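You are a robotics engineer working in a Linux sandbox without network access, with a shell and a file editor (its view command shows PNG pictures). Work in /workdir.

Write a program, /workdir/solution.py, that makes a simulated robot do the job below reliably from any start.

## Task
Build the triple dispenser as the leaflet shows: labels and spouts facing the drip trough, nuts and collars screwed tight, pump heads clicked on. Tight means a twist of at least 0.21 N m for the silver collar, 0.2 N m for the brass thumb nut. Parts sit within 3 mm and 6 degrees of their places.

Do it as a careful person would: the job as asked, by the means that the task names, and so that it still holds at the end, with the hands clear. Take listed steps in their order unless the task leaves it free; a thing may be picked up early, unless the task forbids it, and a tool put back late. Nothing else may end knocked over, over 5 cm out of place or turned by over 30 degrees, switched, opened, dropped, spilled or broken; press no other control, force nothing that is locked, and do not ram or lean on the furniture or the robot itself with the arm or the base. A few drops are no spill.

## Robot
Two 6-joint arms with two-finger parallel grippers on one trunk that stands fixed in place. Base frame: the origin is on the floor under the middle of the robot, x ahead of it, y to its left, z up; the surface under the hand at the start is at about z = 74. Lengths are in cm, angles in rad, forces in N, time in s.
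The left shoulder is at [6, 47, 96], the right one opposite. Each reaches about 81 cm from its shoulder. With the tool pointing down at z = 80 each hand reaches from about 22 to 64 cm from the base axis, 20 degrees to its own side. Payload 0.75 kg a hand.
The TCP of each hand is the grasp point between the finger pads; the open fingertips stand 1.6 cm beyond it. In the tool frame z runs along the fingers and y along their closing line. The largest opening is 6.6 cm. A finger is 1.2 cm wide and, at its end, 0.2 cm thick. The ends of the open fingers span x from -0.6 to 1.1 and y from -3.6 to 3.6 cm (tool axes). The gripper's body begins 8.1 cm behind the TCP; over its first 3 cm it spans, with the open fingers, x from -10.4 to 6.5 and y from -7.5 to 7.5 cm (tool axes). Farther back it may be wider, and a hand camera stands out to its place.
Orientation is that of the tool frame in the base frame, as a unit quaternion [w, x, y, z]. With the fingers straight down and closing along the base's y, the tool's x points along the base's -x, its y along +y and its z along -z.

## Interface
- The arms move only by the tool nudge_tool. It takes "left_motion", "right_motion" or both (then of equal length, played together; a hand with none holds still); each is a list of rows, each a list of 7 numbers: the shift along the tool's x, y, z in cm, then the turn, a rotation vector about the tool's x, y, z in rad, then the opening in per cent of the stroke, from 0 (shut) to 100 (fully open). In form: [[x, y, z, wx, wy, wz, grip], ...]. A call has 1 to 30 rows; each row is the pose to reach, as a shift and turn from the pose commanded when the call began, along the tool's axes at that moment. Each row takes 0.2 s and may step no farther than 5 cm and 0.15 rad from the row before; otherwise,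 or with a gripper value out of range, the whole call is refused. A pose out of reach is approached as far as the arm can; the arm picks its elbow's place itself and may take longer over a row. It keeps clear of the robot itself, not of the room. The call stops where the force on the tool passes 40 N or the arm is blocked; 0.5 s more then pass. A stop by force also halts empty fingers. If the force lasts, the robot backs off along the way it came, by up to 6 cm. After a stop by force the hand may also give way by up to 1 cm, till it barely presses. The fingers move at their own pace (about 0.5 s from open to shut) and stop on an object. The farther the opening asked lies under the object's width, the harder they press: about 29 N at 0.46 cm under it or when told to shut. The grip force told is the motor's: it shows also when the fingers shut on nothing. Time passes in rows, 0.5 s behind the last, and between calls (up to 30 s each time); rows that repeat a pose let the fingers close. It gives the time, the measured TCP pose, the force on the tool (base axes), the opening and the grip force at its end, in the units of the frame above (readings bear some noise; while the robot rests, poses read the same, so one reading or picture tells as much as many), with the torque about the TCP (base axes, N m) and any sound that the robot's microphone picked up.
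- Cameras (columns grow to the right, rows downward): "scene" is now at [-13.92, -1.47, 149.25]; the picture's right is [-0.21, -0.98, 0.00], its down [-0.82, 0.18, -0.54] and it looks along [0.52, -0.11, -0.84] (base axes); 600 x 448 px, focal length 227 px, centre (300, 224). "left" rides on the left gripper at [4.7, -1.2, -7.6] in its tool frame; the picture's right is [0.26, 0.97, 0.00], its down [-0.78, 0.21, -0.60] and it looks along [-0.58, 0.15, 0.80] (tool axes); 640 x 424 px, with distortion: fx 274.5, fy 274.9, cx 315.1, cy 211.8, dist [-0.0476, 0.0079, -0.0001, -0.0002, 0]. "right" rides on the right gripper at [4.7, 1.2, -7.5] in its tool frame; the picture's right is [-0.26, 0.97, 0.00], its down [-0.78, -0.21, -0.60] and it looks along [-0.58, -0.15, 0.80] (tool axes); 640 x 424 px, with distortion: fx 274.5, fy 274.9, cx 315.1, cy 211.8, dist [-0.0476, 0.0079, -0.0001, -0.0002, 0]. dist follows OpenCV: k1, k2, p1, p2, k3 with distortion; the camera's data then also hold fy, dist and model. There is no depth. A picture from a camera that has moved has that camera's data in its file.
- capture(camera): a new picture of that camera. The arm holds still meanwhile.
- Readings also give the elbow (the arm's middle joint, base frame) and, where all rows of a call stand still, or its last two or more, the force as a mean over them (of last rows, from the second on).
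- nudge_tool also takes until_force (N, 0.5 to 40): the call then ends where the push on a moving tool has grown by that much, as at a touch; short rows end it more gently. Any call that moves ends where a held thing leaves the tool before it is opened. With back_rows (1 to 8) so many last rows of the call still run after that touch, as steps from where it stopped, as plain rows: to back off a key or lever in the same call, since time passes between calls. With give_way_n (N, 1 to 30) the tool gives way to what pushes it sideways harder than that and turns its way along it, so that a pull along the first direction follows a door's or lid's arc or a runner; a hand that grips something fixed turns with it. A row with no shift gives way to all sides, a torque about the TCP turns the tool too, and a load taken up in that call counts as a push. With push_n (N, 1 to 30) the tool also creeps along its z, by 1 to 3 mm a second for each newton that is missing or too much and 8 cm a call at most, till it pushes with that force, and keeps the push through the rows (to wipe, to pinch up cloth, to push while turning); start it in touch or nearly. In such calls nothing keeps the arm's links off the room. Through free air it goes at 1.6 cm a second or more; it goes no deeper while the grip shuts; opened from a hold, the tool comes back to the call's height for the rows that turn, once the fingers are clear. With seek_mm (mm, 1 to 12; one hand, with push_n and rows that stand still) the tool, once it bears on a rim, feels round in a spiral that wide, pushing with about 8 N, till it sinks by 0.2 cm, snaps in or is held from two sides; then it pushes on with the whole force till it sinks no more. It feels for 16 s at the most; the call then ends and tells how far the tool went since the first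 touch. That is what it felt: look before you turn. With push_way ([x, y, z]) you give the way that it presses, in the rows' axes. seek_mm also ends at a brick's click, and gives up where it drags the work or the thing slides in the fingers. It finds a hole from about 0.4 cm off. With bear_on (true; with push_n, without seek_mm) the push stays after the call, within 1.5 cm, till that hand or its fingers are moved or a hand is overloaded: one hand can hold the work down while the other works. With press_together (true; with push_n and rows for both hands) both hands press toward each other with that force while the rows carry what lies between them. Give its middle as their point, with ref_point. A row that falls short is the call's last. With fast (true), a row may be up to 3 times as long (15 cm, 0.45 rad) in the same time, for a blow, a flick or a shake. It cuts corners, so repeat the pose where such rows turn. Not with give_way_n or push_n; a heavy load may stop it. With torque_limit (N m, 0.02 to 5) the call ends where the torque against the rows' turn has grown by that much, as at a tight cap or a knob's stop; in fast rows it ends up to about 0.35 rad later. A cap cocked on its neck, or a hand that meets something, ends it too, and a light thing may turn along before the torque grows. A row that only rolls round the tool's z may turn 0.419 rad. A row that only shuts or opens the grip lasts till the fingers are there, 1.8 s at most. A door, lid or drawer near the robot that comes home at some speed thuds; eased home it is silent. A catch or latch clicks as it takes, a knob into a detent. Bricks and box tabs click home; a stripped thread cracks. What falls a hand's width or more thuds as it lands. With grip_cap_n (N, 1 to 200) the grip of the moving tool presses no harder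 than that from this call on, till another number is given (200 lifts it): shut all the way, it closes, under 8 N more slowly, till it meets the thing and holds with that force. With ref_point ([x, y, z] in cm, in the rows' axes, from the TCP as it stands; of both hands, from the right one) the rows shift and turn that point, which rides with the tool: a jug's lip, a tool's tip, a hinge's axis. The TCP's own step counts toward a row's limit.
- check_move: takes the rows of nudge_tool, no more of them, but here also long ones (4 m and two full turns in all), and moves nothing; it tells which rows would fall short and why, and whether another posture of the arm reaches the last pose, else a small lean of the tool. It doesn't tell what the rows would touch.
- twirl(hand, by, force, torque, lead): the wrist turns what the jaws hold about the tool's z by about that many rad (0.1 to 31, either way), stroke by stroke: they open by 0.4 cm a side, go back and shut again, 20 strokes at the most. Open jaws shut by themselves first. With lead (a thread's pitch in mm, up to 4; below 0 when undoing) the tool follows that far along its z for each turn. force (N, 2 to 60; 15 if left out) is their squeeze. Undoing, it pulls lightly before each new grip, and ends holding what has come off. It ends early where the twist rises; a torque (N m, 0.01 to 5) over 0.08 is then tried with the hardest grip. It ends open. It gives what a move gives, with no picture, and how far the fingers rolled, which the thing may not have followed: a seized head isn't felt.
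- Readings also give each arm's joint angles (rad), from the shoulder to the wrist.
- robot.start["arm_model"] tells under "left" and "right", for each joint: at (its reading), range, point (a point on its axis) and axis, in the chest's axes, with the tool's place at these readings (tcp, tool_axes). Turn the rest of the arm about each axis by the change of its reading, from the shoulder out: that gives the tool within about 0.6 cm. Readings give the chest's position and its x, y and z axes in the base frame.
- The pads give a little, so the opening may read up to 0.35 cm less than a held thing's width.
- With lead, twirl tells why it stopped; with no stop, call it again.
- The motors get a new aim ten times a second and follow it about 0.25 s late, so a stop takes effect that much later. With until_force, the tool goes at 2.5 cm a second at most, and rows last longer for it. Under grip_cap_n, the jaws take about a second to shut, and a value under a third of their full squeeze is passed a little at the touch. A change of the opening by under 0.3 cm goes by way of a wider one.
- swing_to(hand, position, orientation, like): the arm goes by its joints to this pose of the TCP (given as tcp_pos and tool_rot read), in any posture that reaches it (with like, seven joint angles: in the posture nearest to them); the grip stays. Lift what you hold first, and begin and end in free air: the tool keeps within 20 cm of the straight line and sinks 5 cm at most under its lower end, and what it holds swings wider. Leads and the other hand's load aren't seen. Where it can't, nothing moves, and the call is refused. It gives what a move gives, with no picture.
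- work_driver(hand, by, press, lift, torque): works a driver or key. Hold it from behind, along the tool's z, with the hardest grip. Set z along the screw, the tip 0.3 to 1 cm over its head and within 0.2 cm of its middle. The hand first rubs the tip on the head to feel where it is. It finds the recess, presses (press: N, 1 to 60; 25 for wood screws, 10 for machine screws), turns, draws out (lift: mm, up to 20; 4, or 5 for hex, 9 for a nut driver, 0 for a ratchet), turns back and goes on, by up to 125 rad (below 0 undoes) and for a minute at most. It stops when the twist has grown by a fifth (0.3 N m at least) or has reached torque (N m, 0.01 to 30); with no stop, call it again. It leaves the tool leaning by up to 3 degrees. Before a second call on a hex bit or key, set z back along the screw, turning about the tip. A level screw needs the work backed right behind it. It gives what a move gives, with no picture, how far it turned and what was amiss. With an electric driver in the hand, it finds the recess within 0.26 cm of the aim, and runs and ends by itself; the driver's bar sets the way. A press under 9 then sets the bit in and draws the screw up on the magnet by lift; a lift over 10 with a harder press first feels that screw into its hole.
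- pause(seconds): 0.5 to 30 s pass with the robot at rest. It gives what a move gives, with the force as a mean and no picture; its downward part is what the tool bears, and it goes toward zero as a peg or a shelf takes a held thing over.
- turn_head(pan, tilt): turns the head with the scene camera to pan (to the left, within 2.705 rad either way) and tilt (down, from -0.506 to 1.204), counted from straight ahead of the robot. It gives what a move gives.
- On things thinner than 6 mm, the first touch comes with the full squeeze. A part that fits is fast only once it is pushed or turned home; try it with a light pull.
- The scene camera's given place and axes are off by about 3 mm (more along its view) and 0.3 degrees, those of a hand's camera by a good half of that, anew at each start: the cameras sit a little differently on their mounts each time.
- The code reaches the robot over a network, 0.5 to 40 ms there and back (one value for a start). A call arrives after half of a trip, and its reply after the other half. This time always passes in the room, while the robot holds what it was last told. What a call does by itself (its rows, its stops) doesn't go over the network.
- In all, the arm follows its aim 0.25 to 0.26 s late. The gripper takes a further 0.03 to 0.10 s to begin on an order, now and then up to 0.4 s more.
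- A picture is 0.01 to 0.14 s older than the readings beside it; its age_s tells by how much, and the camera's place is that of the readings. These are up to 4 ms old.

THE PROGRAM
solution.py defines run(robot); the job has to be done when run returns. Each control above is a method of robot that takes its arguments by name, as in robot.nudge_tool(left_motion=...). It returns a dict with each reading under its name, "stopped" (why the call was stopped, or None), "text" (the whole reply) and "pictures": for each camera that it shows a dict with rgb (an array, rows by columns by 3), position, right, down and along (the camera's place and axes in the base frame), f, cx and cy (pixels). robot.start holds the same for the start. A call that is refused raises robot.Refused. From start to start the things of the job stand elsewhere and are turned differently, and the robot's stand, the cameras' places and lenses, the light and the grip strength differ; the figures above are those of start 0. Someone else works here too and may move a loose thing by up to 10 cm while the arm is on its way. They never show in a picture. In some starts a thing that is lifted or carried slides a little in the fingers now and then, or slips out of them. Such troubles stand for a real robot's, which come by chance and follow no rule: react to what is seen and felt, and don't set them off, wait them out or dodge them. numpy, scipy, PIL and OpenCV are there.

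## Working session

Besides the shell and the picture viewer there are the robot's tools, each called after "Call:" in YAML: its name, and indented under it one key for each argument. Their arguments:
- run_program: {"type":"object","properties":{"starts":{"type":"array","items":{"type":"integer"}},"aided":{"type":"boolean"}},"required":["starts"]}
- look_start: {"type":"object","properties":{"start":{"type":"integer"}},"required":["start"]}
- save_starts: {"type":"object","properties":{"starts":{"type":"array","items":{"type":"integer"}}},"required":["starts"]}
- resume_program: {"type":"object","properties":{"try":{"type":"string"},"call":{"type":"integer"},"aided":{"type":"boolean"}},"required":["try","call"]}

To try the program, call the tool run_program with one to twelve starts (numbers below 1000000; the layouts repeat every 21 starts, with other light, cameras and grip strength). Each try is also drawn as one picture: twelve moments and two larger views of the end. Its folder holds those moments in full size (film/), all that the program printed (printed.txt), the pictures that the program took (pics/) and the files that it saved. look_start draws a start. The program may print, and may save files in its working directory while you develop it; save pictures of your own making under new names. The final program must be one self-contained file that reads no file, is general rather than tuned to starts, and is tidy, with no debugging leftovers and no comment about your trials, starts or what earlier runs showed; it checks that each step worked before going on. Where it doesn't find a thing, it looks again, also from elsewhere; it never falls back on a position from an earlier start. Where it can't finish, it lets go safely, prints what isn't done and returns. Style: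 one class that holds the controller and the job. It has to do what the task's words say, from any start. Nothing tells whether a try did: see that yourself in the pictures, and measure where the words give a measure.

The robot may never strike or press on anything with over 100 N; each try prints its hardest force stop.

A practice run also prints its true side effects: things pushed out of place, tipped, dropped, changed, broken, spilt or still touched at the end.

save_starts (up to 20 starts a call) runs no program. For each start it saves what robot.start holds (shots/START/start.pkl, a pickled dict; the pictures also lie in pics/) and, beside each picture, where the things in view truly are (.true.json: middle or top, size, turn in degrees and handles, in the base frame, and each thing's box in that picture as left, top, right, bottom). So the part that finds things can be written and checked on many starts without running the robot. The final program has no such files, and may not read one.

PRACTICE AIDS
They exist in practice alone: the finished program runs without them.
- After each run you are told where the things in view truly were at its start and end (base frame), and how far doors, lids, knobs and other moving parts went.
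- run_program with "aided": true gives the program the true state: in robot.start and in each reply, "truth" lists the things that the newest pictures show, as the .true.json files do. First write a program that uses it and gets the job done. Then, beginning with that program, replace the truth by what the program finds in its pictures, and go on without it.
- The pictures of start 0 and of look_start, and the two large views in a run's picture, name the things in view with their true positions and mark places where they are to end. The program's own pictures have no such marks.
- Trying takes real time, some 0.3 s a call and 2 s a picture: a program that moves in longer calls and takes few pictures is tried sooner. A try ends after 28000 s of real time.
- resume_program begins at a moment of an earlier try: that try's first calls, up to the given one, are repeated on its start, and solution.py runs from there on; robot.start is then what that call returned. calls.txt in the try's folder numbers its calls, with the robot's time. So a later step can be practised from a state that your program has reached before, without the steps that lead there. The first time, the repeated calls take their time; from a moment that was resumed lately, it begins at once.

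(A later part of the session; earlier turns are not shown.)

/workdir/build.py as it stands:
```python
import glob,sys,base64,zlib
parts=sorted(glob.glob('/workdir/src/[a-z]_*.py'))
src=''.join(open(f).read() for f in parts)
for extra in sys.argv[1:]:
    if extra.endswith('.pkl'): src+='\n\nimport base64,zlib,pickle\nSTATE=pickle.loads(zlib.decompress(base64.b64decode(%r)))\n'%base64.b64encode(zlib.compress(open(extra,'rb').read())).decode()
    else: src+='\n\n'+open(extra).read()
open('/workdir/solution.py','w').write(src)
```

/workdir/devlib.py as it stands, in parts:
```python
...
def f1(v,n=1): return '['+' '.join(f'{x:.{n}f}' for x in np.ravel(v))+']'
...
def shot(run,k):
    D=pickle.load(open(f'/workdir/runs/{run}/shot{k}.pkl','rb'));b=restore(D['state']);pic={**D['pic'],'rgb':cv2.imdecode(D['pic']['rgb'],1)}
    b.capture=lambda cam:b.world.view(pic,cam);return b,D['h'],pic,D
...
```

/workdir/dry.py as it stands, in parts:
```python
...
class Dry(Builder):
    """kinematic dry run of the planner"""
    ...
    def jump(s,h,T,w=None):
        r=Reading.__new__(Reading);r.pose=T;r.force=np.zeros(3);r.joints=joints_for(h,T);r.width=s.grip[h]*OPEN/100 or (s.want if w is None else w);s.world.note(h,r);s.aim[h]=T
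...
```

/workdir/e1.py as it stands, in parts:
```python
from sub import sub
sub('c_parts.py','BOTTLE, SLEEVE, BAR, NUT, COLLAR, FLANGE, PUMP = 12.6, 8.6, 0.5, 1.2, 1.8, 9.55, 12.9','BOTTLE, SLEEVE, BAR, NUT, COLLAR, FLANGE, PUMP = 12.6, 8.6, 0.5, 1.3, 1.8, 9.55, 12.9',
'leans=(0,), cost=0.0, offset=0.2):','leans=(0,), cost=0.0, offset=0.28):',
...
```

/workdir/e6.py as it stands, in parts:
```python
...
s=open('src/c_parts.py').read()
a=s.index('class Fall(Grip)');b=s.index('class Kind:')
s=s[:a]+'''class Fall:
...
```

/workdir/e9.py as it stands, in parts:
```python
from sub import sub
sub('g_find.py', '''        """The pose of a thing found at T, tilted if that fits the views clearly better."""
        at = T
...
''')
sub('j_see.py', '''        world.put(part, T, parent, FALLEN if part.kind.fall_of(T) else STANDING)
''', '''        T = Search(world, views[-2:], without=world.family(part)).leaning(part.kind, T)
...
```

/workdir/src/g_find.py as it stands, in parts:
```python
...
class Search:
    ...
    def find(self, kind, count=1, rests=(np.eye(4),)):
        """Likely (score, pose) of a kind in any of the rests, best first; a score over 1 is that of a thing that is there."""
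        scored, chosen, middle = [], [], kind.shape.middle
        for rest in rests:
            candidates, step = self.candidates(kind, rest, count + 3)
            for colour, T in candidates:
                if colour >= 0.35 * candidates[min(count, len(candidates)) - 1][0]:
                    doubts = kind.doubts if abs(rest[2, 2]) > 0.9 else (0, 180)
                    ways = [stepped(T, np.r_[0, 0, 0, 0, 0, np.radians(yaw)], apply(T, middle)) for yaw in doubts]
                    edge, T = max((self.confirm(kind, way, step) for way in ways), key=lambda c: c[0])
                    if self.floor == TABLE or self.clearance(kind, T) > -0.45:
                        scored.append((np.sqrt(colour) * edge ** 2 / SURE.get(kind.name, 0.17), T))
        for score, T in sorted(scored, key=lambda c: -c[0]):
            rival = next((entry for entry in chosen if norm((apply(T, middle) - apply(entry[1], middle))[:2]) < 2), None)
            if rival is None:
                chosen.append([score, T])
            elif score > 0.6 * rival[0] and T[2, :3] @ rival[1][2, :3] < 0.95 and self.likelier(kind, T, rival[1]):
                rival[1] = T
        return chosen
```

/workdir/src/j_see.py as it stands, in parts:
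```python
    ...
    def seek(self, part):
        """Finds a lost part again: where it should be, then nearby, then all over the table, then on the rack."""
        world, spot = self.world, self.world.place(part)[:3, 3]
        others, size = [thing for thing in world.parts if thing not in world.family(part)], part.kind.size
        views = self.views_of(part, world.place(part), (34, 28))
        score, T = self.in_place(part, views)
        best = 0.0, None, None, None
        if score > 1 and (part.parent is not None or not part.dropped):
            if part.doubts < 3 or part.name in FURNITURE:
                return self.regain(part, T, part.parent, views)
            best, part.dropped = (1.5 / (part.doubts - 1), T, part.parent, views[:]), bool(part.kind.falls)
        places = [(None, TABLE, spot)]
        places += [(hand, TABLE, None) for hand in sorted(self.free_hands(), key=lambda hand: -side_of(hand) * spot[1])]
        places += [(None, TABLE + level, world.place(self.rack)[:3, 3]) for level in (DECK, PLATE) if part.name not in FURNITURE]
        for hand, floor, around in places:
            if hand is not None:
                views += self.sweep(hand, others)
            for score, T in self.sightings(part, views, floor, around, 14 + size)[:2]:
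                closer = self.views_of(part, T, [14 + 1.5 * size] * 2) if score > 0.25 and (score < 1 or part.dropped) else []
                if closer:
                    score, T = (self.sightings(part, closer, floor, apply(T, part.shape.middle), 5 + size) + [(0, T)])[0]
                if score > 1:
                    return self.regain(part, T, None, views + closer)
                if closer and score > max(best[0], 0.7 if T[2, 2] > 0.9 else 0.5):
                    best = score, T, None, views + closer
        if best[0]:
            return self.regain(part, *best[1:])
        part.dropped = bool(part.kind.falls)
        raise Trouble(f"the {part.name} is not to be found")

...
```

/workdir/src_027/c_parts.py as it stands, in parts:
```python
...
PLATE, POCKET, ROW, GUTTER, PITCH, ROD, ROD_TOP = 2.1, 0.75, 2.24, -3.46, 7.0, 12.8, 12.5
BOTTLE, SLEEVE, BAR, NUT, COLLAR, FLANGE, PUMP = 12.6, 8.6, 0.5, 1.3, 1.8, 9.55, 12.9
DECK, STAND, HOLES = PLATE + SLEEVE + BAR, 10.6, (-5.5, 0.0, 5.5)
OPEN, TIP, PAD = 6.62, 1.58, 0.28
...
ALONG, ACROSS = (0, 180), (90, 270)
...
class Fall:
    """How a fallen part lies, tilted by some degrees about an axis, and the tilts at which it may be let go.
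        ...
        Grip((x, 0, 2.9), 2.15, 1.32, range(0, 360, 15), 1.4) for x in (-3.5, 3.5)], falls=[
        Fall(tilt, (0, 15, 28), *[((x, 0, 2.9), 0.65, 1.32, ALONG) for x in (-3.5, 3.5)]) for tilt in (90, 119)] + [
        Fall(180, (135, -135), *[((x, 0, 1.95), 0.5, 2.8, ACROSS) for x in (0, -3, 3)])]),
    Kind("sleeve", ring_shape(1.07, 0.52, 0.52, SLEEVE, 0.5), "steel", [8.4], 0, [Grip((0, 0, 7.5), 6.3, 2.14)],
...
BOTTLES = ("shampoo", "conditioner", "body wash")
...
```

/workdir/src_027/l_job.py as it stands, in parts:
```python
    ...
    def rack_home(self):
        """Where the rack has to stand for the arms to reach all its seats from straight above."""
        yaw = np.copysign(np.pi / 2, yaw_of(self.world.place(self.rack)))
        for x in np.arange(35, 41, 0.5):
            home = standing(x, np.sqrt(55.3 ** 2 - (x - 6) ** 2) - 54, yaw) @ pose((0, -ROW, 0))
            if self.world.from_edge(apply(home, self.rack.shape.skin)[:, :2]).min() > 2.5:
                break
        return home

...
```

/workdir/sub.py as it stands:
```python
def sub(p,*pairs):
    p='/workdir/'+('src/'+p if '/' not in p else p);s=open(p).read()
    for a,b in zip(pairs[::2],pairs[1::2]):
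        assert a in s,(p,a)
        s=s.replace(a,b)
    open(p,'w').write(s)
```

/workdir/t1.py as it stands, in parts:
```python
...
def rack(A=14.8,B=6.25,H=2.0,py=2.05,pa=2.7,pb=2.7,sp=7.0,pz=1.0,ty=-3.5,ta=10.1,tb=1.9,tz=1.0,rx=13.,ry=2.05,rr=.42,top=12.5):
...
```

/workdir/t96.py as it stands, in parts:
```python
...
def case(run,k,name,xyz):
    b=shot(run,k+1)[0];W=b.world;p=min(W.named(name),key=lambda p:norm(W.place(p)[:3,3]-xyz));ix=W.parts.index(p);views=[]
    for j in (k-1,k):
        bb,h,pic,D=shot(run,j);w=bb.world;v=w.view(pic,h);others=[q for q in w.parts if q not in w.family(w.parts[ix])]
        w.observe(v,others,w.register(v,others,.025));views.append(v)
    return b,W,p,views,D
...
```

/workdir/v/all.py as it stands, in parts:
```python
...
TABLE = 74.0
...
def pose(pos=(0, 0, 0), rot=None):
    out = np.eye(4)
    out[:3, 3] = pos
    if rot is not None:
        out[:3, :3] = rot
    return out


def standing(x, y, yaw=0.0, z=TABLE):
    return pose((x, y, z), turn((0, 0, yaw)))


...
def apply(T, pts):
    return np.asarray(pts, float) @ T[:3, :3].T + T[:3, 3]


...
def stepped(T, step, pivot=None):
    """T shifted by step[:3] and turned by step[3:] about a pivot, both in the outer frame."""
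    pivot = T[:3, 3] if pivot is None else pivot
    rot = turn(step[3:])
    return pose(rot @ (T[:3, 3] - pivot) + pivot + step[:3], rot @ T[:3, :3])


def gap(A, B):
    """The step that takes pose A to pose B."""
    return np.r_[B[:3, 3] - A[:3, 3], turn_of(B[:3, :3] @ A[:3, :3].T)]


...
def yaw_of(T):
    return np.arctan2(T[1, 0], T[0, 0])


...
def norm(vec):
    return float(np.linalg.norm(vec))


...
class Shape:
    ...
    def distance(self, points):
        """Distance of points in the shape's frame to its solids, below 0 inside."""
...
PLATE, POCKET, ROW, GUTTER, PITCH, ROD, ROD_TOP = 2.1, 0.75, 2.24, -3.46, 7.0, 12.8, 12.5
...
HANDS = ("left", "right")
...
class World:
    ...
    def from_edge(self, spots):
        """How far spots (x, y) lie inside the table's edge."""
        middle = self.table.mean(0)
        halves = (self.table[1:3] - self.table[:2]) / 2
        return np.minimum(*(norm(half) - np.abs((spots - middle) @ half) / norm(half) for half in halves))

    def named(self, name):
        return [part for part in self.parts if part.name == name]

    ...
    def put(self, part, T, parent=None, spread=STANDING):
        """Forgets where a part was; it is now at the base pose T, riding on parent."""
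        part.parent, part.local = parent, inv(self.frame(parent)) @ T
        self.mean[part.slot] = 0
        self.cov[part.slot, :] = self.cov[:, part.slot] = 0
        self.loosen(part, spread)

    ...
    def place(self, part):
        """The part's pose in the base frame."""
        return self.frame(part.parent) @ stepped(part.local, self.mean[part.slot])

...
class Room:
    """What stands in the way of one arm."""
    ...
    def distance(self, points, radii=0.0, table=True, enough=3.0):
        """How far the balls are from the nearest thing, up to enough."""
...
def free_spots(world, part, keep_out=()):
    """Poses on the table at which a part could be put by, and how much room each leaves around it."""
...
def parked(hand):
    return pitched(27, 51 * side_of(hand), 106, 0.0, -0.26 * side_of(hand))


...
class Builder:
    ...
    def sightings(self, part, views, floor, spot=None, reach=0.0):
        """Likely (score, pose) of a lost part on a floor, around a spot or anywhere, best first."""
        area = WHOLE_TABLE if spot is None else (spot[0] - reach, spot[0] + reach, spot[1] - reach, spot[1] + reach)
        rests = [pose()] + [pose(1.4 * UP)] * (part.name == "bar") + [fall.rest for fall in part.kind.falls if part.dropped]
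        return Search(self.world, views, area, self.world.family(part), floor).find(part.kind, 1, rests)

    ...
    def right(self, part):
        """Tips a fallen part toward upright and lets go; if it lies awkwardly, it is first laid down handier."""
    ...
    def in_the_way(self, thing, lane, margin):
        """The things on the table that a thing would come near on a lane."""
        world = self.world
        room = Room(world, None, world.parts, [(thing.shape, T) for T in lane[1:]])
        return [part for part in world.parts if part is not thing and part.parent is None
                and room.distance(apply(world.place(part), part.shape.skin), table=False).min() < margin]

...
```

View /workdir/v/a.png

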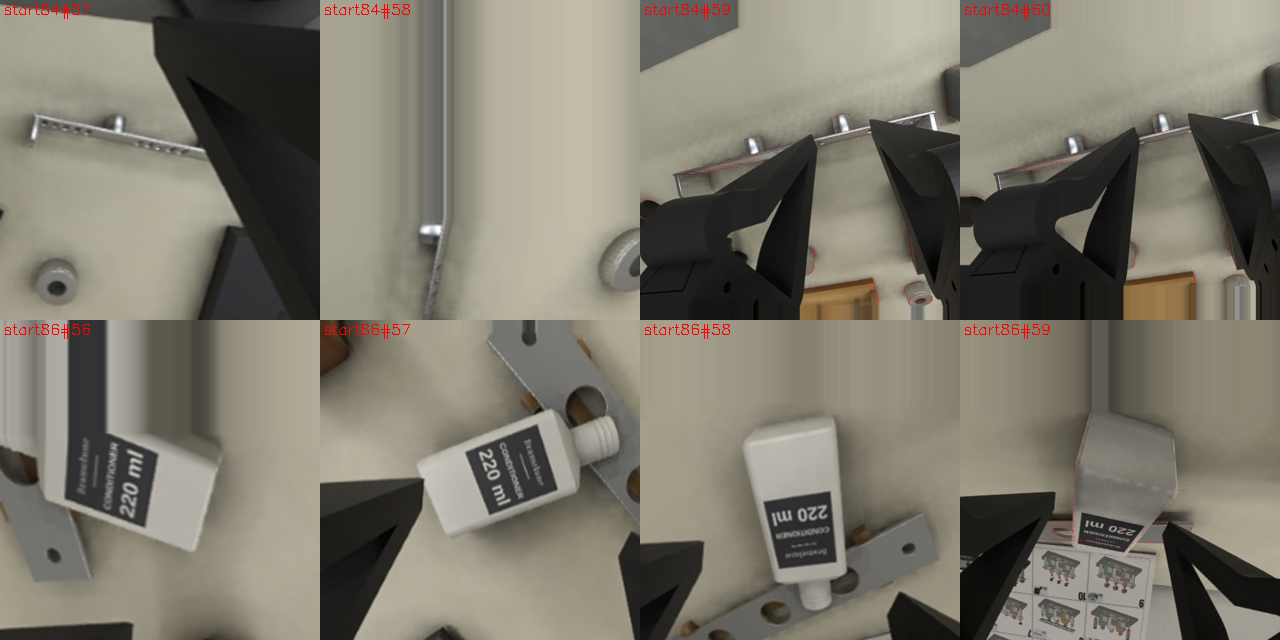

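```bash
cd /workdir; cat > e10.py <<'EOF'
from sub import sub
sub('c_parts.py', '''        Fall(tilt, (0, 15, 28), *[((x, 0, 2.9), 0.65, 1.32, ALONG) for x in (-3.5, 3.5)]) for tilt in (90, 119)] + [
''', '''        Fall(90, (0, 15, 28), *[((x, 0, 2.9), 0.65, 1.32, ALONG) for x in (-3.5, 3.5)]),
        Fall(119, (20, 28), *[((x, 0.6, 0.6), 0.9, 0.2, ALONG) for x in (-9.4, 9.4)]),
''')
sub('g_find.py', '''        scored, chosen, middle = [], [], kind.shape.middle
''', '''        scored, chosen, middle, apart = [], [], kind.shape.middle, 5 if kind.name in BOTTLES else 2
''', '''[:2]) < 2), None)''', '''[:2]) < apart), None)''')
EOF
PYTHONPATH=. python3 e10.py; cat > t98.py <<'EOF'
from t96 import *
for run,k,name,xyz in (('86',58,'conditioner',(52.4,13.6,76.5)),('86',56,'conditioner',(52.4,13.6,76.5)),('94',114,'conditioner',(48,39,76))):
    run='027_start'+run;b,W,p,views,D=case(run,k,name,np.array(xyz));p.dropped=True
    print([(f'{c:.2f}',f1(apply(T,p.shape.middle)),f1(T[:3,2])) for c,T in b.sightings(p,views,TABLE,np.array(xyz),12)[:3]],[t['centre'] for t in D['truth'] if name in t['name']])
EOF
python3 t98.py; for f in runs/0{1[6-9],2[0-2],27}_start*/log.txt; do grep -E "TROUBLE.*slipped" $f | awk -v f=${f:5:12} '{printf "%s@%s ", $5,$1} END {if (NR) print f}'; done; cat t92.py; cat /tmp/show.sh
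```

```text
[('3.39', '[51.2 13.9 76.6]', '[1.0 -0.3 0.0]'), ('3.23', '[46.4 15.4 76.6]', '[-1.0 0.3 0.0]'), ('0.50', '[56.9 20.1 76.6]', '[-0.2 1.0 0.0]')] [[51.6, 13.7, 76.9]]
[('2.86', '[51.2 13.9 76.6]', '[1.0 -0.3 0.0]'), ('0.94', '[55.2 10.3 76.6]', '[0.1 -1.0 0.0]'), ('0.39', '[62.6 16.2 80.3]', '[0.0 0.0 1.0]')] [[51.6, 13.7, 76.9]]
[('2.80', '[53.7 42.6 76.6]', '[0.9 0.5 0.0]'), ('0.08', '[58.6 50.2 80.3]', '[0.0 0.0 1.0]')] [[53.2, 42.4, 76.6]]
sleeve@596 018_start21/
nut@989 018_start23/
trough@213 018_start30/
grid@80 027_start84/
body@454 body@534 027_start85/
nut@812 027_start87/
sleeve@558 027_start92/
grid@389 head@2030 027_start94/
bar@882 bar@948 collar@1704 027_start95/
from dry import *
import copy
# parts lying on and around the built rack: can they be picked and righted?
n=int(sys.argv[1]);b=Dry(n)
b.assemble();b.out=[];W=b.world
for h in HANDS: b.jump(h,parked(h))
K=W.place(b.rack);print('rack',f1(K[:3,3]),round(np.degrees(yaw_of(K))))
rng=np.random.default_rng(n)
def lose(part): raise StopIteration
b.lose=lose
spots={'grid0':(0,GUTTER,3.08),'grid7':(7,GUTTER,3.08),'grid-7':(-7,GUTTER,3.08),'end':(12.6,-1.5,PLATE),'-end':(-12.6,-1.5,PLATE),'bar':(3.5,ROW,DECK),'bar10':(-10.3,ROW,DECK),'front':(3,-9,0),'back':(3,9,0),'back2':(-9,11,0),'side':(18,2,0)}
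saved=[(p,p.parent,p.local.copy()) for p in W.parts];allp=W.parts[:]
for name,gone in (('nut',('pump','collar','head')),('collar',('head',)),('head',())):
  for where,(x,y,z) in spots.items():
    res=[]
    for fall in [None]+list(KINDS[name].falls):
        for p,par,l in saved: p.parent,p.local,p.misses=par,l.copy(),[]
        W.parts[:]=[p for p in allp if p.name not in gone];b.grip={h:100. for h in HANDS}
        for h in HANDS: b.jump(h,parked(h))
        p=W.named(name)[1];yaw=rng.uniform(0,6.3) if z==0 else np.pi/2*(1+2*rng.integers(2)) if 'grid' in where else 0
        W.put(p,K@pose((x,y,z),turn((0,0,yaw)))@(fall.rest if fall else pose()));b.out=[];b.watching=None
        try: b.right(p) if fall else b.fetch(p,p.seat);res.append('ok')
        except StopIteration: res.append('ok')
        except Trouble as e: res.append(str(e)[-14:])
    print(name,where,res,flush=True)
paste /tmp/a.txt <(sed 's/^[^[]*\[/[/' /tmp/b.txt) | tr -d "'" | sed 's/s out of reach/REACH/g;s/as no free way/WAY/g;s/[a-z ]*move the [a-z]*/ MOVE/g;s/[a-z ]*ve the collar/ MOVE/g'
```

```bash
cd /workdir; sed -i 's/5 if kind.name in BOTTLES else 2/6 if kind.name in BOTTLES else 2/' src/g_find.py; python3 t98.py | head -1; rm -rf src_x; cp -r src src_x; sed -i 's/np.arange(35, 41, 0.5)/np.arange(39, 41, 0.5)/' src_x/l_job.py; head -3 t8.py; (timeout 250 python3 t92.py 16 > /tmp/a.txt 2>&1 & SRC=src_x timeout 250 python3 t92.py 16 > /tmp/b.txt 2>&1; wait); sh /tmp/show.sh
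```

```text
[('3.39', '[51.2 13.9 76.6]', '[1.0 -0.3 0.0]'), ('0.50', '[56.9 20.1 76.6]', '[-0.2 1.0 0.0]'), ('0.40', '[55.3 5.0 80.3]', '[0.0 0.0 1.0]')] [[51.6, 13.7, 76.9]]
from ba import *
NAME={'dispenser rack':'rack','shampoo bottle':'shampoo','white pump':'pump','conditioner bottle':'conditioner','body wash bottle':'body wash','spacer sleeve':'sleeve','lock bar':'bar','drip trough':'trough','drip grid':'grid','silver collar':'collar','black pump head':'head','brass thumb nut':'nut'}
def items_of(tr):
rack [32.8 -6.9 74.0] -90	[36.8 -9.6 74.0] -90
Traceback (most recent call last):	Traceback (most recent call last):
  File "/workdir/t92.py", line 20, in <module>	  File "/workdir/t92.py", line 20, in <module>
    p=W.named(name)[1];yaw=rng.uniform(0,6.3) if z==0 else np.pi/2*(1+2*rng.integers(2)) if grid in where else 0	[1];yaw=rng.uniform(0,6.3) if z==0 else np.pi/2*(1+2*rng.integers(2)) if grid in where else 0
IndexError: list index out of range	IndexError: list index out of range
```

```bash
cd /workdir; (timeout 250 python3 t92.py 7 > /tmp/a.txt 2>&1 & SRC=src_x timeout 250 python3 t92.py 7 > /tmp/b.txt 2>&1; wait); bash /tmp/show.sh
```

```text
rack [32.8 -6.9 74.0] -90	[36.8 -9.6 74.0] -90
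nut grid0 [ok, ok, REACH]	[ok, ok, ok]
nut grid7 [ok, ok, ok]	[ok, ok, ok]
nut grid-7 [ok, ok, ok]	[ok, ok, ok]
nut end [ MOVE, REACH, REACH]	[ MOVE, REACH, ok]
nut -end [ok, REACH, ok]	[ok, REACH, ok]
nut bar [ok, ok, ok]	[ok, ok, ok]
nut bar10 [ok, ok, ok]	[ok, ok, ok]
nut front [ok, ok, ok]	[ok, ok, ok]
nut back [ok, ok, ok]	[ok, ok, ok]
nut back2 [ok, REACH, ok]	[ok, REACH, ok]
nut side [ok, ok, ok]	[ok, ok, ok]
collar grid0 [ok, ok, REACH]	[ok, ok, ok]
collar grid7 [ok, ok, REACH]	[ok, ok, ok]
collar grid-7 [ok, ok, REACH]	[ok, ok, ok]
collar end [ MOVE, REACH, REACH]	[ok, REACH, REACH]
collar -end [ MOVE, REACH, ok]	[ok, REACH, ok]
collar bar [ok, ok, ok]	[ok, ok, ok]
collar bar10 [ok, ok, ok]	[ok, ok, ok]
collar front [ok, REACH, ok]	[ok, ok, ok]
collar back [ok, ok, ok]	[ok, ok, ok]
collar back2 [ok, ok, ok]	[ok, REACH, ok]
collar side [ok, ok, ok]	[ok, ok, ok]
head grid0 [ok, ok, ok, REACH]	[ok, ok, ok, ok]
head grid7 [ MOVE, REACH, REACH, REACH]	[ok, ok, ok, ok]
head grid-7 [ MOVE, REACH, REACH, REACH]	[ok, ok, ok, ok]
head end [ MOVE, ok, ok, ok]	[ MOVE, ok, ok, ok]
head -end [ MOVE, ok, ok, ok]	[ok, ok, ok, ok]
head bar [ok, ok, ok, ok]	[ok, ok, ok, ok]
head bar10 [ok, ok, ok, ok]	[ok, ok, ok, ok]
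head front [ok, ok, REACH, ok]	[ok, ok, ok, ok]
head back [ok, ok, ok, ok]	[ok, REACH, ok, ok]
head back2 [ok, ok, ok, ok]	[ok, ok, REACH, ok]
head side [ok, ok, ok, ok]	[ok, ok, ok, ok]
```

```bash
cd /workdir; cat > t99.py <<'EOF'
from dry import *
for n in range(20):
    b=Dry(n);W=b.world;T=W.place(b.rack);yaw=np.copysign(np.pi/2,yaw_of(T));out=[]
    for x in (35,37,39):
        home=standing(x,np.sqrt(55.3**2-(x-6)**2)-54,yaw)@pose((0,-ROW,0));way=gap(T,home);lane=[stepped(T,way*s) for s in np.linspace(0,1,7)]
        room=Room(W,None,W.parts,[(b.rack.shape,X) for X in lane[1:]])
        d=[room.distance(apply(W.place(p),p.shape.skin),table=False,enough=30).min() for p in W.named('stand')+W.named('bar')]
        out.append(f"x{x}: edge {W.from_edge(apply(home,b.rack.shape.skin)[:,:2]).min():.1f} way {norm(way[:2]):.0f} st/bar {f1(d,0)} {[p.name[:3] for p in b.in_the_way(b.rack,lane,1.5)]}")
    print(n,f1(T[:2,3],0),f'{np.degrees(yaw_of(T)):.0f}',*out)
EOF
python3 t99.py | tr -d "'"
```

```text
0 [44 -12] -90 x35: edge 4.5 way 12 st/bar [7 12] [sha, tro, gri, nut] x37: edge 6.5 way 10 st/bar [7 12] [sha, tro, gri, nut] x39: edge 8.5 way 7 st/bar [6 12] [sha, tro, gri]
1 [52 4] -92 x35: edge -0.6 way 22 st/bar [1 8] [sta, tro, gri, col, hea, col, nut, nut] x37: edge 1.4 way 21 st/bar [0 8] [sta, tro, gri, col, hea, col, nut, nut] x39: edge 3.4 way 20 st/bar [0 7] [sta, tro, gri, col, hea, col, hea, nut, nut]
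2 [46 7] -92 x35: edge 4.8 way 19 st/bar [4 4] [tro, gri, col] x37: edge 6.8 way 19 st/bar [4 4] [tro, gri, col] x39: edge 8.8 way 19 st/bar [4 3] [tro, gri, col]
3 [46 -13] 83 x35: edge 9.1 way 11 st/bar [9 6] [sha, tro] x37: edge 11.1 way 8 st/bar [8 6] [sha, tro] x39: edge 13.1 way 6 st/bar [8 5] [sha, tro]
4 [45 6] -93 x35: edge 4.7 way 18 st/bar [7 5] [tro, hea] x37: edge 6.8 way 18 st/bar [6 5] [tro, col, hea, col] x39: edge 8.8 way 18 st/bar [5 4] [tro, col, hea, col]
5 [53 -1] -93 x35: edge -0.6 way 21 st/bar [19 10] [sha, tro, hea, nut, col] x37: edge 1.4 way 20 st/bar [18 9] [sha, tro, hea, nut, col] x39: edge 3.4 way 19 st/bar [17 9] [sha, tro, hea, nut, col]
6 [48 -1] -87 x35: edge 4.2 way 16 st/bar [6 7] [tro, gri] x37: edge 6.2 way 15 st/bar [4 6] [tro, gri] x39: edge 8.2 way 14 st/bar [3 6] [tro, gri]
7 [47 4] -93 x35: edge 4.4 way 18 st/bar [5 6] [tro, gri, hea] x37: edge 6.4 way 17 st/bar [5 6] [tro, gri, hea] x39: edge 8.4 way 17 st/bar [4 5] [tro, gri, hea, col]
8 [46 -9] -86 x35: edge 4.8 way 13 st/bar [3 7] [tro, hea, col] x37: edge 6.8 way 11 st/bar [2 7] [tro, hea, col] x39: edge 8.8 way 9 st/bar [2 7] [tro, col]
9 [52 2] -95 x35: edge -1.2 way 21 st/bar [0 6] [sta, tro, hea] x37: edge 0.8 way 20 st/bar [0 5] [sta, tro, hea] x39: edge 2.8 way 19 st/bar [0 5] [sta, tro, hea]
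10 [47 -5] 95 x35: edge 9.5 way 10 st/bar [10 9] [sha, tro, hea] x37: edge 11.5 way 9 st/bar [10 9] [sha, tro, hea] x39: edge 13.5 way 7 st/bar [8 9] [sha, tro]
11 [46 3] 83 x35: edge 9.6 way 13 st/bar [7 6] [tro, hea, hea, hea, col] x37: edge 11.6 way 13 st/bar [6 6] [tro, hea, hea, hea] x39: edge 13.6 way 14 st/bar [5 6] [tro, hea]
12 [42 6] 101 x35: edge 9.4 way 14 st/bar [9 7] [tro, gri, col] x37: edge 11.4 way 15 st/bar [7 7] [tro, col] x39: edge 13.4 way 16 st/bar [4 7] [tro, col, col]
13 [48 0] -96 x35: edge 4.5 way 17 st/bar [7 4] [tro, gri, hea] x37: edge 6.5 way 16 st/bar [7 4] [tro, gri, hea] x39: edge 8.5 way 15 st/bar [6 3] [tro, gri, hea]
14 [47 -6] -92 x35: edge 5.0 way 15 st/bar [15 5] [tro, gri, col, hea] x37: edge 7.0 way 13 st/bar [15 4] [tro, gri, col, hea, col] x39: edge 9.0 way 11 st/bar [14 4] [tro, col, hea, col]
15 [48 1] -94 x35: edge -0.2 way 17 st/bar [14 7] [tro, gri] x37: edge 1.8 way 16 st/bar [14 6] [tro, gri, hea] x39: edge 3.8 way 16 st/bar [13 6] [tro, gri, hea]
16 [42 -12] -100 x35: edge 4.5 way 11 st/bar [10 8] [tro] x37: edge 6.5 way 9 st/bar [9 7] [tro] x39: edge 8.5 way 6 st/bar [9 7] [tro]
17 [44 -9] -97 x35: edge 4.5 way 12 st/bar [7 8] [con, tro, col] x37: edge 6.5 way 9 st/bar [7 7] [tro, col] x39: edge 8.5 way 7 st/bar [7 7] [tro, col]
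18 [53 -0] -89 x35: edge 4.5 way 21 st/bar [8 6] [tro, gri, hea, col] x37: edge 6.5 way 20 st/bar [8 6] [tro, gri, hea, col] x39: edge 8.5 way 19 st/bar [7 5] [tro, gri, hea, col]
19 [44 -8] -89 x35: edge 4.5 way 11 st/bar [9 4] [tro, col] x37: edge 6.5 way 9 st/bar [9 4] [tro, col] x39: edge 8.5 way 7 st/bar [9 3] [tro, col]
```

```bash
cd /workdir; (timeout 280 python3 dry.py 0 2 4 6 7 8 14 17 11 3 > /tmp/a1 2>&1 & SRC=src_x timeout 280 python3 dry.py 0 2 4 6 7 8 14 17 11 3 > /tmp/a2 2>&1; wait); for f in /tmp/a1 /tmp/a2; do awk '{n=gsub(/:/,":"); w=gsub(/NOWIT/,"NOWIT"); e=gsub(/!!!/,"!!!"); printf "%s:%d/w%d/e%d/%s  ", $1,n,w,e,$(NF-4)} END {print ""}' $f; done; sed -n '5p' /tmp/a1; sed -n '5p' /tmp/a2
```

```text
0:28/w0/e0/1164s  2:25/w0/e0/1099s  4:24/w0/e0/1098s  6:25/w0/e0/1099s  7:29/w0/e0/1151s  8:26/w0/e0/1120s  14:26/w0/e0/1130s  17:22/w0/e0/725s  11:28/w0/e0/1152s  3:22/w0/e0/1054s  
0:27/w0/e0/1150s  2:27/w0/e0/1150s  4:27/w0/e0/1165s  6:26/w0/e0/1137s  7:31/w0/e0/1199s  8:26/w0/e0/1114s  14:27/w0/e0/1148s  17:21/w0/e0/722s  11:27/w0/e0/1153s  3:22/w0/e0/1044s  
7 grid:r0>[43,-43] trou:r0>[62,-41] head:r0>[50,-50] rack:l7 trou:r0 P grid:r0 body:l35 P cond:l21 sham:l7 P slee:l28>[45,-5] slee:r0 P slee:l0 bar:l28 nut:l21>[48,-3] nut:r7 P nut:l0 pump:r0 pump:r7 pump:r14 coll:r0 coll:r7 P stan:r0 coll:r14>[62,-38] coll:r0 P head:r0 head:r0 P stan:r0 head:r56>[62,-46] head:r0 P | 1151s looks 237 cpu 17
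7 grid:r0>[43,-43] trou:r0>[62,-41] head:r0>[50,-50] coll:r0>[48,-28] rack:l21 trou:r0 P grid:r0 body:l42 P>[50,-8] body:r7 P cond:l28 P sham:l14 P slee:l0>[27,10] slee:r7 P slee:l0 bar:l28 nut:l0>[27,10] nut:r7 P nut:l0 pump:r0 pump:r7 pump:r14 coll:r0 coll:r7 P stan:r0 coll:r14>[62,-38] coll:r0 P head:r0 head:r0 P stan:r0 head:r56>[62,-46] head:r0 P | 1199s looks 243 cpu 19
```

```bash
cd /workdir; sed -i "s/for name,gone in (('nut',('pump','collar','head')),/for name,gone in (/; s/'bar':(3.5,ROW,DECK),'bar10':(-10.3,ROW,DECK),//; s/,'side':(18,2,0)//" t92.py; (timeout 250 python3 t92.py 11 > /tmp/a.txt 2>&1 & SRC=src_x timeout 250 python3 t92.py 11 > /tmp/b.txt 2>&1; wait); bash /tmp/show.sh; cat > t100.py <<'EOF'
from dry import *
b=Dry(int(sys.argv[1]));W=b.world;p=W.named('grid')[0];rng=np.random.default_rng(int(sys.argv[1]))
def lose(part): raise StopIteration
b.lose=lose
for T,left in [s for s in free_spots(W,p) if s[1]>2.5][::131][:7]:
    for h in HANDS: b.jump(h,parked(h))
    W.put(p,T@p.kind.falls[1].rest);p.misses=[];b.out=[]
    try: b.right(p)
    except StopIteration: print(f1(T[:2,3],0),b.out,f'tilt {np.degrees(np.arccos(W.place(p)[2,2])):.0f}')
    except Trouble as e: print(f1(T[:2,3],0),e)
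EOF
(timeout 100 python3 t100.py 4 & timeout 100 python3 t100.py 6; wait)
```

```text
rack [37.2 -6.9 74.0] 90	[41.2 -9.6 74.0] 90
collar grid0 [ok, ok, ok]	[ok, ok, ok]
collar grid7 [ok, REACH, ok]	[ MOVE, REACH, ok]
collar grid-7 [ok, ok, ok]	[ok, ok, REACH]
collar end [ MOVE, REACH, ok]	[ MOVE, REACH, ok]
collar -end [ok, REACH, ok]	[ok, REACH, ok]
collar front [ok, ok, ok]	[ok, ok, ok]
collar back [ MOVE, ok, REACH]	[ok, ok, ok]
collar back2 [ok, ok, REACH]	[ok, ok, ok]
head grid0 [ok, REACH, REACH, ok]	[ok, ok, REACH, ok]
head grid7 [ok, REACH, REACH, ok]	[ MOVE, REACH, REACH, ok]
head grid-7 [ok, ok, ok, ok]	[ok, REACH, REACH, REACH]
head end [ok, ok, ok, ok]	[ok, REACH, ok, ok]
head -end [ok, ok, ok, ok]	[ok, ok, ok, ok]
head front [ok, ok, ok, ok]	[ok, REACH, ok, ok]
head back [ MOVE, REACH, REACH, REACH]	[ok, ok, ok, ok]
head back2 [ok, REACH, ok, REACH]	[ok, ok, ok, ok]
[35 -56] ['grid:r42>[57,-46]'] tilt 0
[50 -43] ['grid:r42>[52,-48]'] tilt 0
[60 44] ['grid:l0>[55,42]'] tilt 0
[60 42] ['grid:l7>[55,50]'] tilt 0
[55 40] ['grid:l0>[55,50]'] tilt 0
[38 -58] ['grid:r42>[45,-58]'] tilt 0
[52 27] ['grid:l7>[52,32]'] tilt 0
[32 -20] ['grid:r42>[45,-58]'] tilt 0
[45 44] ['grid:l42>[45,47]'] tilt 0
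[35 47] ['grid:l42>[45,47]'] tilt 0
[58 42] ['grid:l42>[45,47]'] tilt 0
```

```bash
cd /workdir; cat > e11.py <<'EOF'
from sub import sub
sub('l_job.py', 'np.arange(35, 41, 0.5)', 'np.arange(38.5, 41, 0.5)',
'''"""Where the rack has to stand for the arms to reach all its seats from straight above."""''',
'''"""Where the rack has to stand for the arms to reach all its seats from straight above, and to get in front of it."""''')
sub('c_parts.py', 'DECK, STAND, HOLES = PLATE + SLEEVE + BAR, 10.6,', 'DECK, GRATE, STAND, HOLES = PLATE + SLEEVE + BAR, 3.1, 10.6,')
sub('j_see.py', 'for level in (DECK, PLATE)', 'for level in (DECK, GRATE, PLATE)')
EOF
PYTHONPATH=. python3 e11.py; rm -rf src_x; export OMP_NUM_THREADS=1; rm -f v/a.png; python3 crop.py 320 7 '027_start87:241:29.2,-12.7,76' '027_start87:242:29.2,-12.7,76' '027_start87:239:29.2,-12.7,76' '027_start87:240:29.2,-12.7,76'; python3 - <<'EOF'
from devlib import *
for k in (241,242): print([t for t in shot('027_start87',k)[3]['truth'] if 'head' in t['name']])
EOF
```

```text
[{'name': 'black pump head', 'centre': [37.6, -36.6, 75.0], 'size': [2.4, 5.8, 2.0], 'yaw': 34.0, 'tilt': 0, 'foot_top_z': [74.0, 76.0]}, {'name': 'black pump head', 'centre': [41.1, -20.3, 79.0], 'size': [2.4, 5.8, 2.0], 'yaw': -134.0, 'tilt': 90, 'foot_top_z': [75.9, 82.1]}]
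[{'name': 'black pump head', 'centre': [37.6, -36.6, 75.0], 'size': [2.4, 5.8, 2.0], 'yaw': 34.0, 'tilt': 0, 'foot_top_z': [74.0, 76.0]}, {'name': 'black pump head', 'centre': [41.1, -20.3, 79.0], 'size': [2.4, 5.8, 2.0], 'yaw': -134.0, 'tilt': 90, 'foot_top_z': [75.9, 82.1]}]
```

View /workdir/v/a.png

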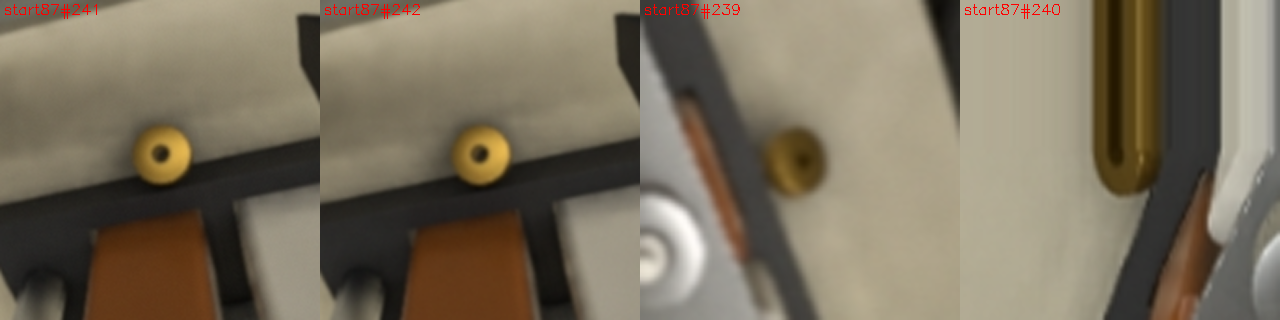

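```bash
cd /workdir; python3 build.py; python3 - <<'EOF'
import ast,re,collections
s=open('solution.py').read();t=ast.parse(s);c=collections.Counter(re.findall(r'[A-Za-z_]\w*',s))
names={n.name for n in ast.walk(t) if isinstance(n,(ast.FunctionDef,ast.ClassDef))}|{n.id for n in ast.walk(t) if isinstance(n,ast.Name) and isinstance(n.ctx,ast.Store)}|{n.attr for n in ast.walk(t) if isinstance(n,ast.Attribute) and isinstance(n.ctx,ast.Store)}|{a.asname or a.name for n in ast.walk(t) if isinstance(n,(ast.Import,ast.ImportFrom)) for a in n.names}
print('once',[n for n in names if c[n]<2])
for f in ast.walk(t):
    if isinstance(f,ast.FunctionDef):
        st={n.id for n in ast.walk(f) if isinstance(n,ast.Name) and isinstance(n.ctx,ast.Store)}|{a.arg for a in f.args.args};ld={n.id for n in ast.walk(f) if isinstance(n,ast.Name) and isinstance(n.ctx,ast.Load)}
        if st-ld-{'_','self'}: print(f.name,st-ld-{'_','self'})
import builtins
alln=names|{a.arg for a in ast.walk(t) if isinstance(a,ast.arg)}|set(dir(builtins))|{h.name for h in ast.walk(t) if isinstance(h,ast.ExceptHandler)}
print('undefined',{n.id for n in ast.walk(t) if isinstance(n,ast.Name)}-alln, max(map(len,s.splitlines())),len(s.splitlines()))
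EOF
head -30 solution.py; tail -5 solution.py; (timeout 200 python3 dry.py 1 9 10 12 > /tmp/a1 2>&1 & timeout 200 python3 dry.py 5 15 18 19 > /tmp/a2 2>&1; wait); for f in /tmp/a1 /tmp/a2; do awk '{n=gsub(/:/,":"); w=gsub(/NOWIT/,"NOWIT"); e=gsub(/!!!/,"!!!"); printf "%s:%d/w%d/e%d/%s  ", $1,n,w,e,$(NF-4)} END {print ""}' $f; done; df -h . | tail -1; rm -rf src_028; cp -r src src_028
```

```text
once ['run']
undefined set() 155 2739
"""Builds the triple dispenser with two arms and their cameras.

Every part is known as a solid shape. The shapes are sought in the pictures, and a filter keeps their poses
together with the errors of the arms and cameras. Each part is gripped in a way planned for its seat, held
over the seat by what both hand cameras show, and felt in. Lengths are in cm, angles in rad.
"""

import re
from contextlib import contextmanager, suppress
from functools import cache, cached_property, lru_cache
from itertools import chain, product

import cv2
import numpy as np
from scipy import ndimage
from scipy.linalg import block_diag
from scipy.spatial.distance import cdist
from scipy.spatial.transform import Rotation

TABLE = 74.0
UP = np.array([0.0, 0.0, 1.0])
DOWN = np.diag([-1.0, 1.0, -1.0])


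# ------------------------------------------------------------------ poses

def turn(vec):
    """Rotation matrix of a rotation vector."""
    return cv2.Rodrigues(np.asarray(vec, float))[0]

        print("Not fitted: " + ", ".join(undone) if undone else "The dispenser is built.")


def run(robot):
    Builder(robot).work()
1:32/w0/e0/1247s  9:26/w0/e0/1124s  10:28/w0/e0/1175s  12:26/w0/e0/1144s  
5:29/w0/e0/1220s  15:27/w0/e0/1147s  18:24/w0/e0/755s  19:20/w0/e0/678s  
/dev/vda        252G  8.4G   73G  11% /
```

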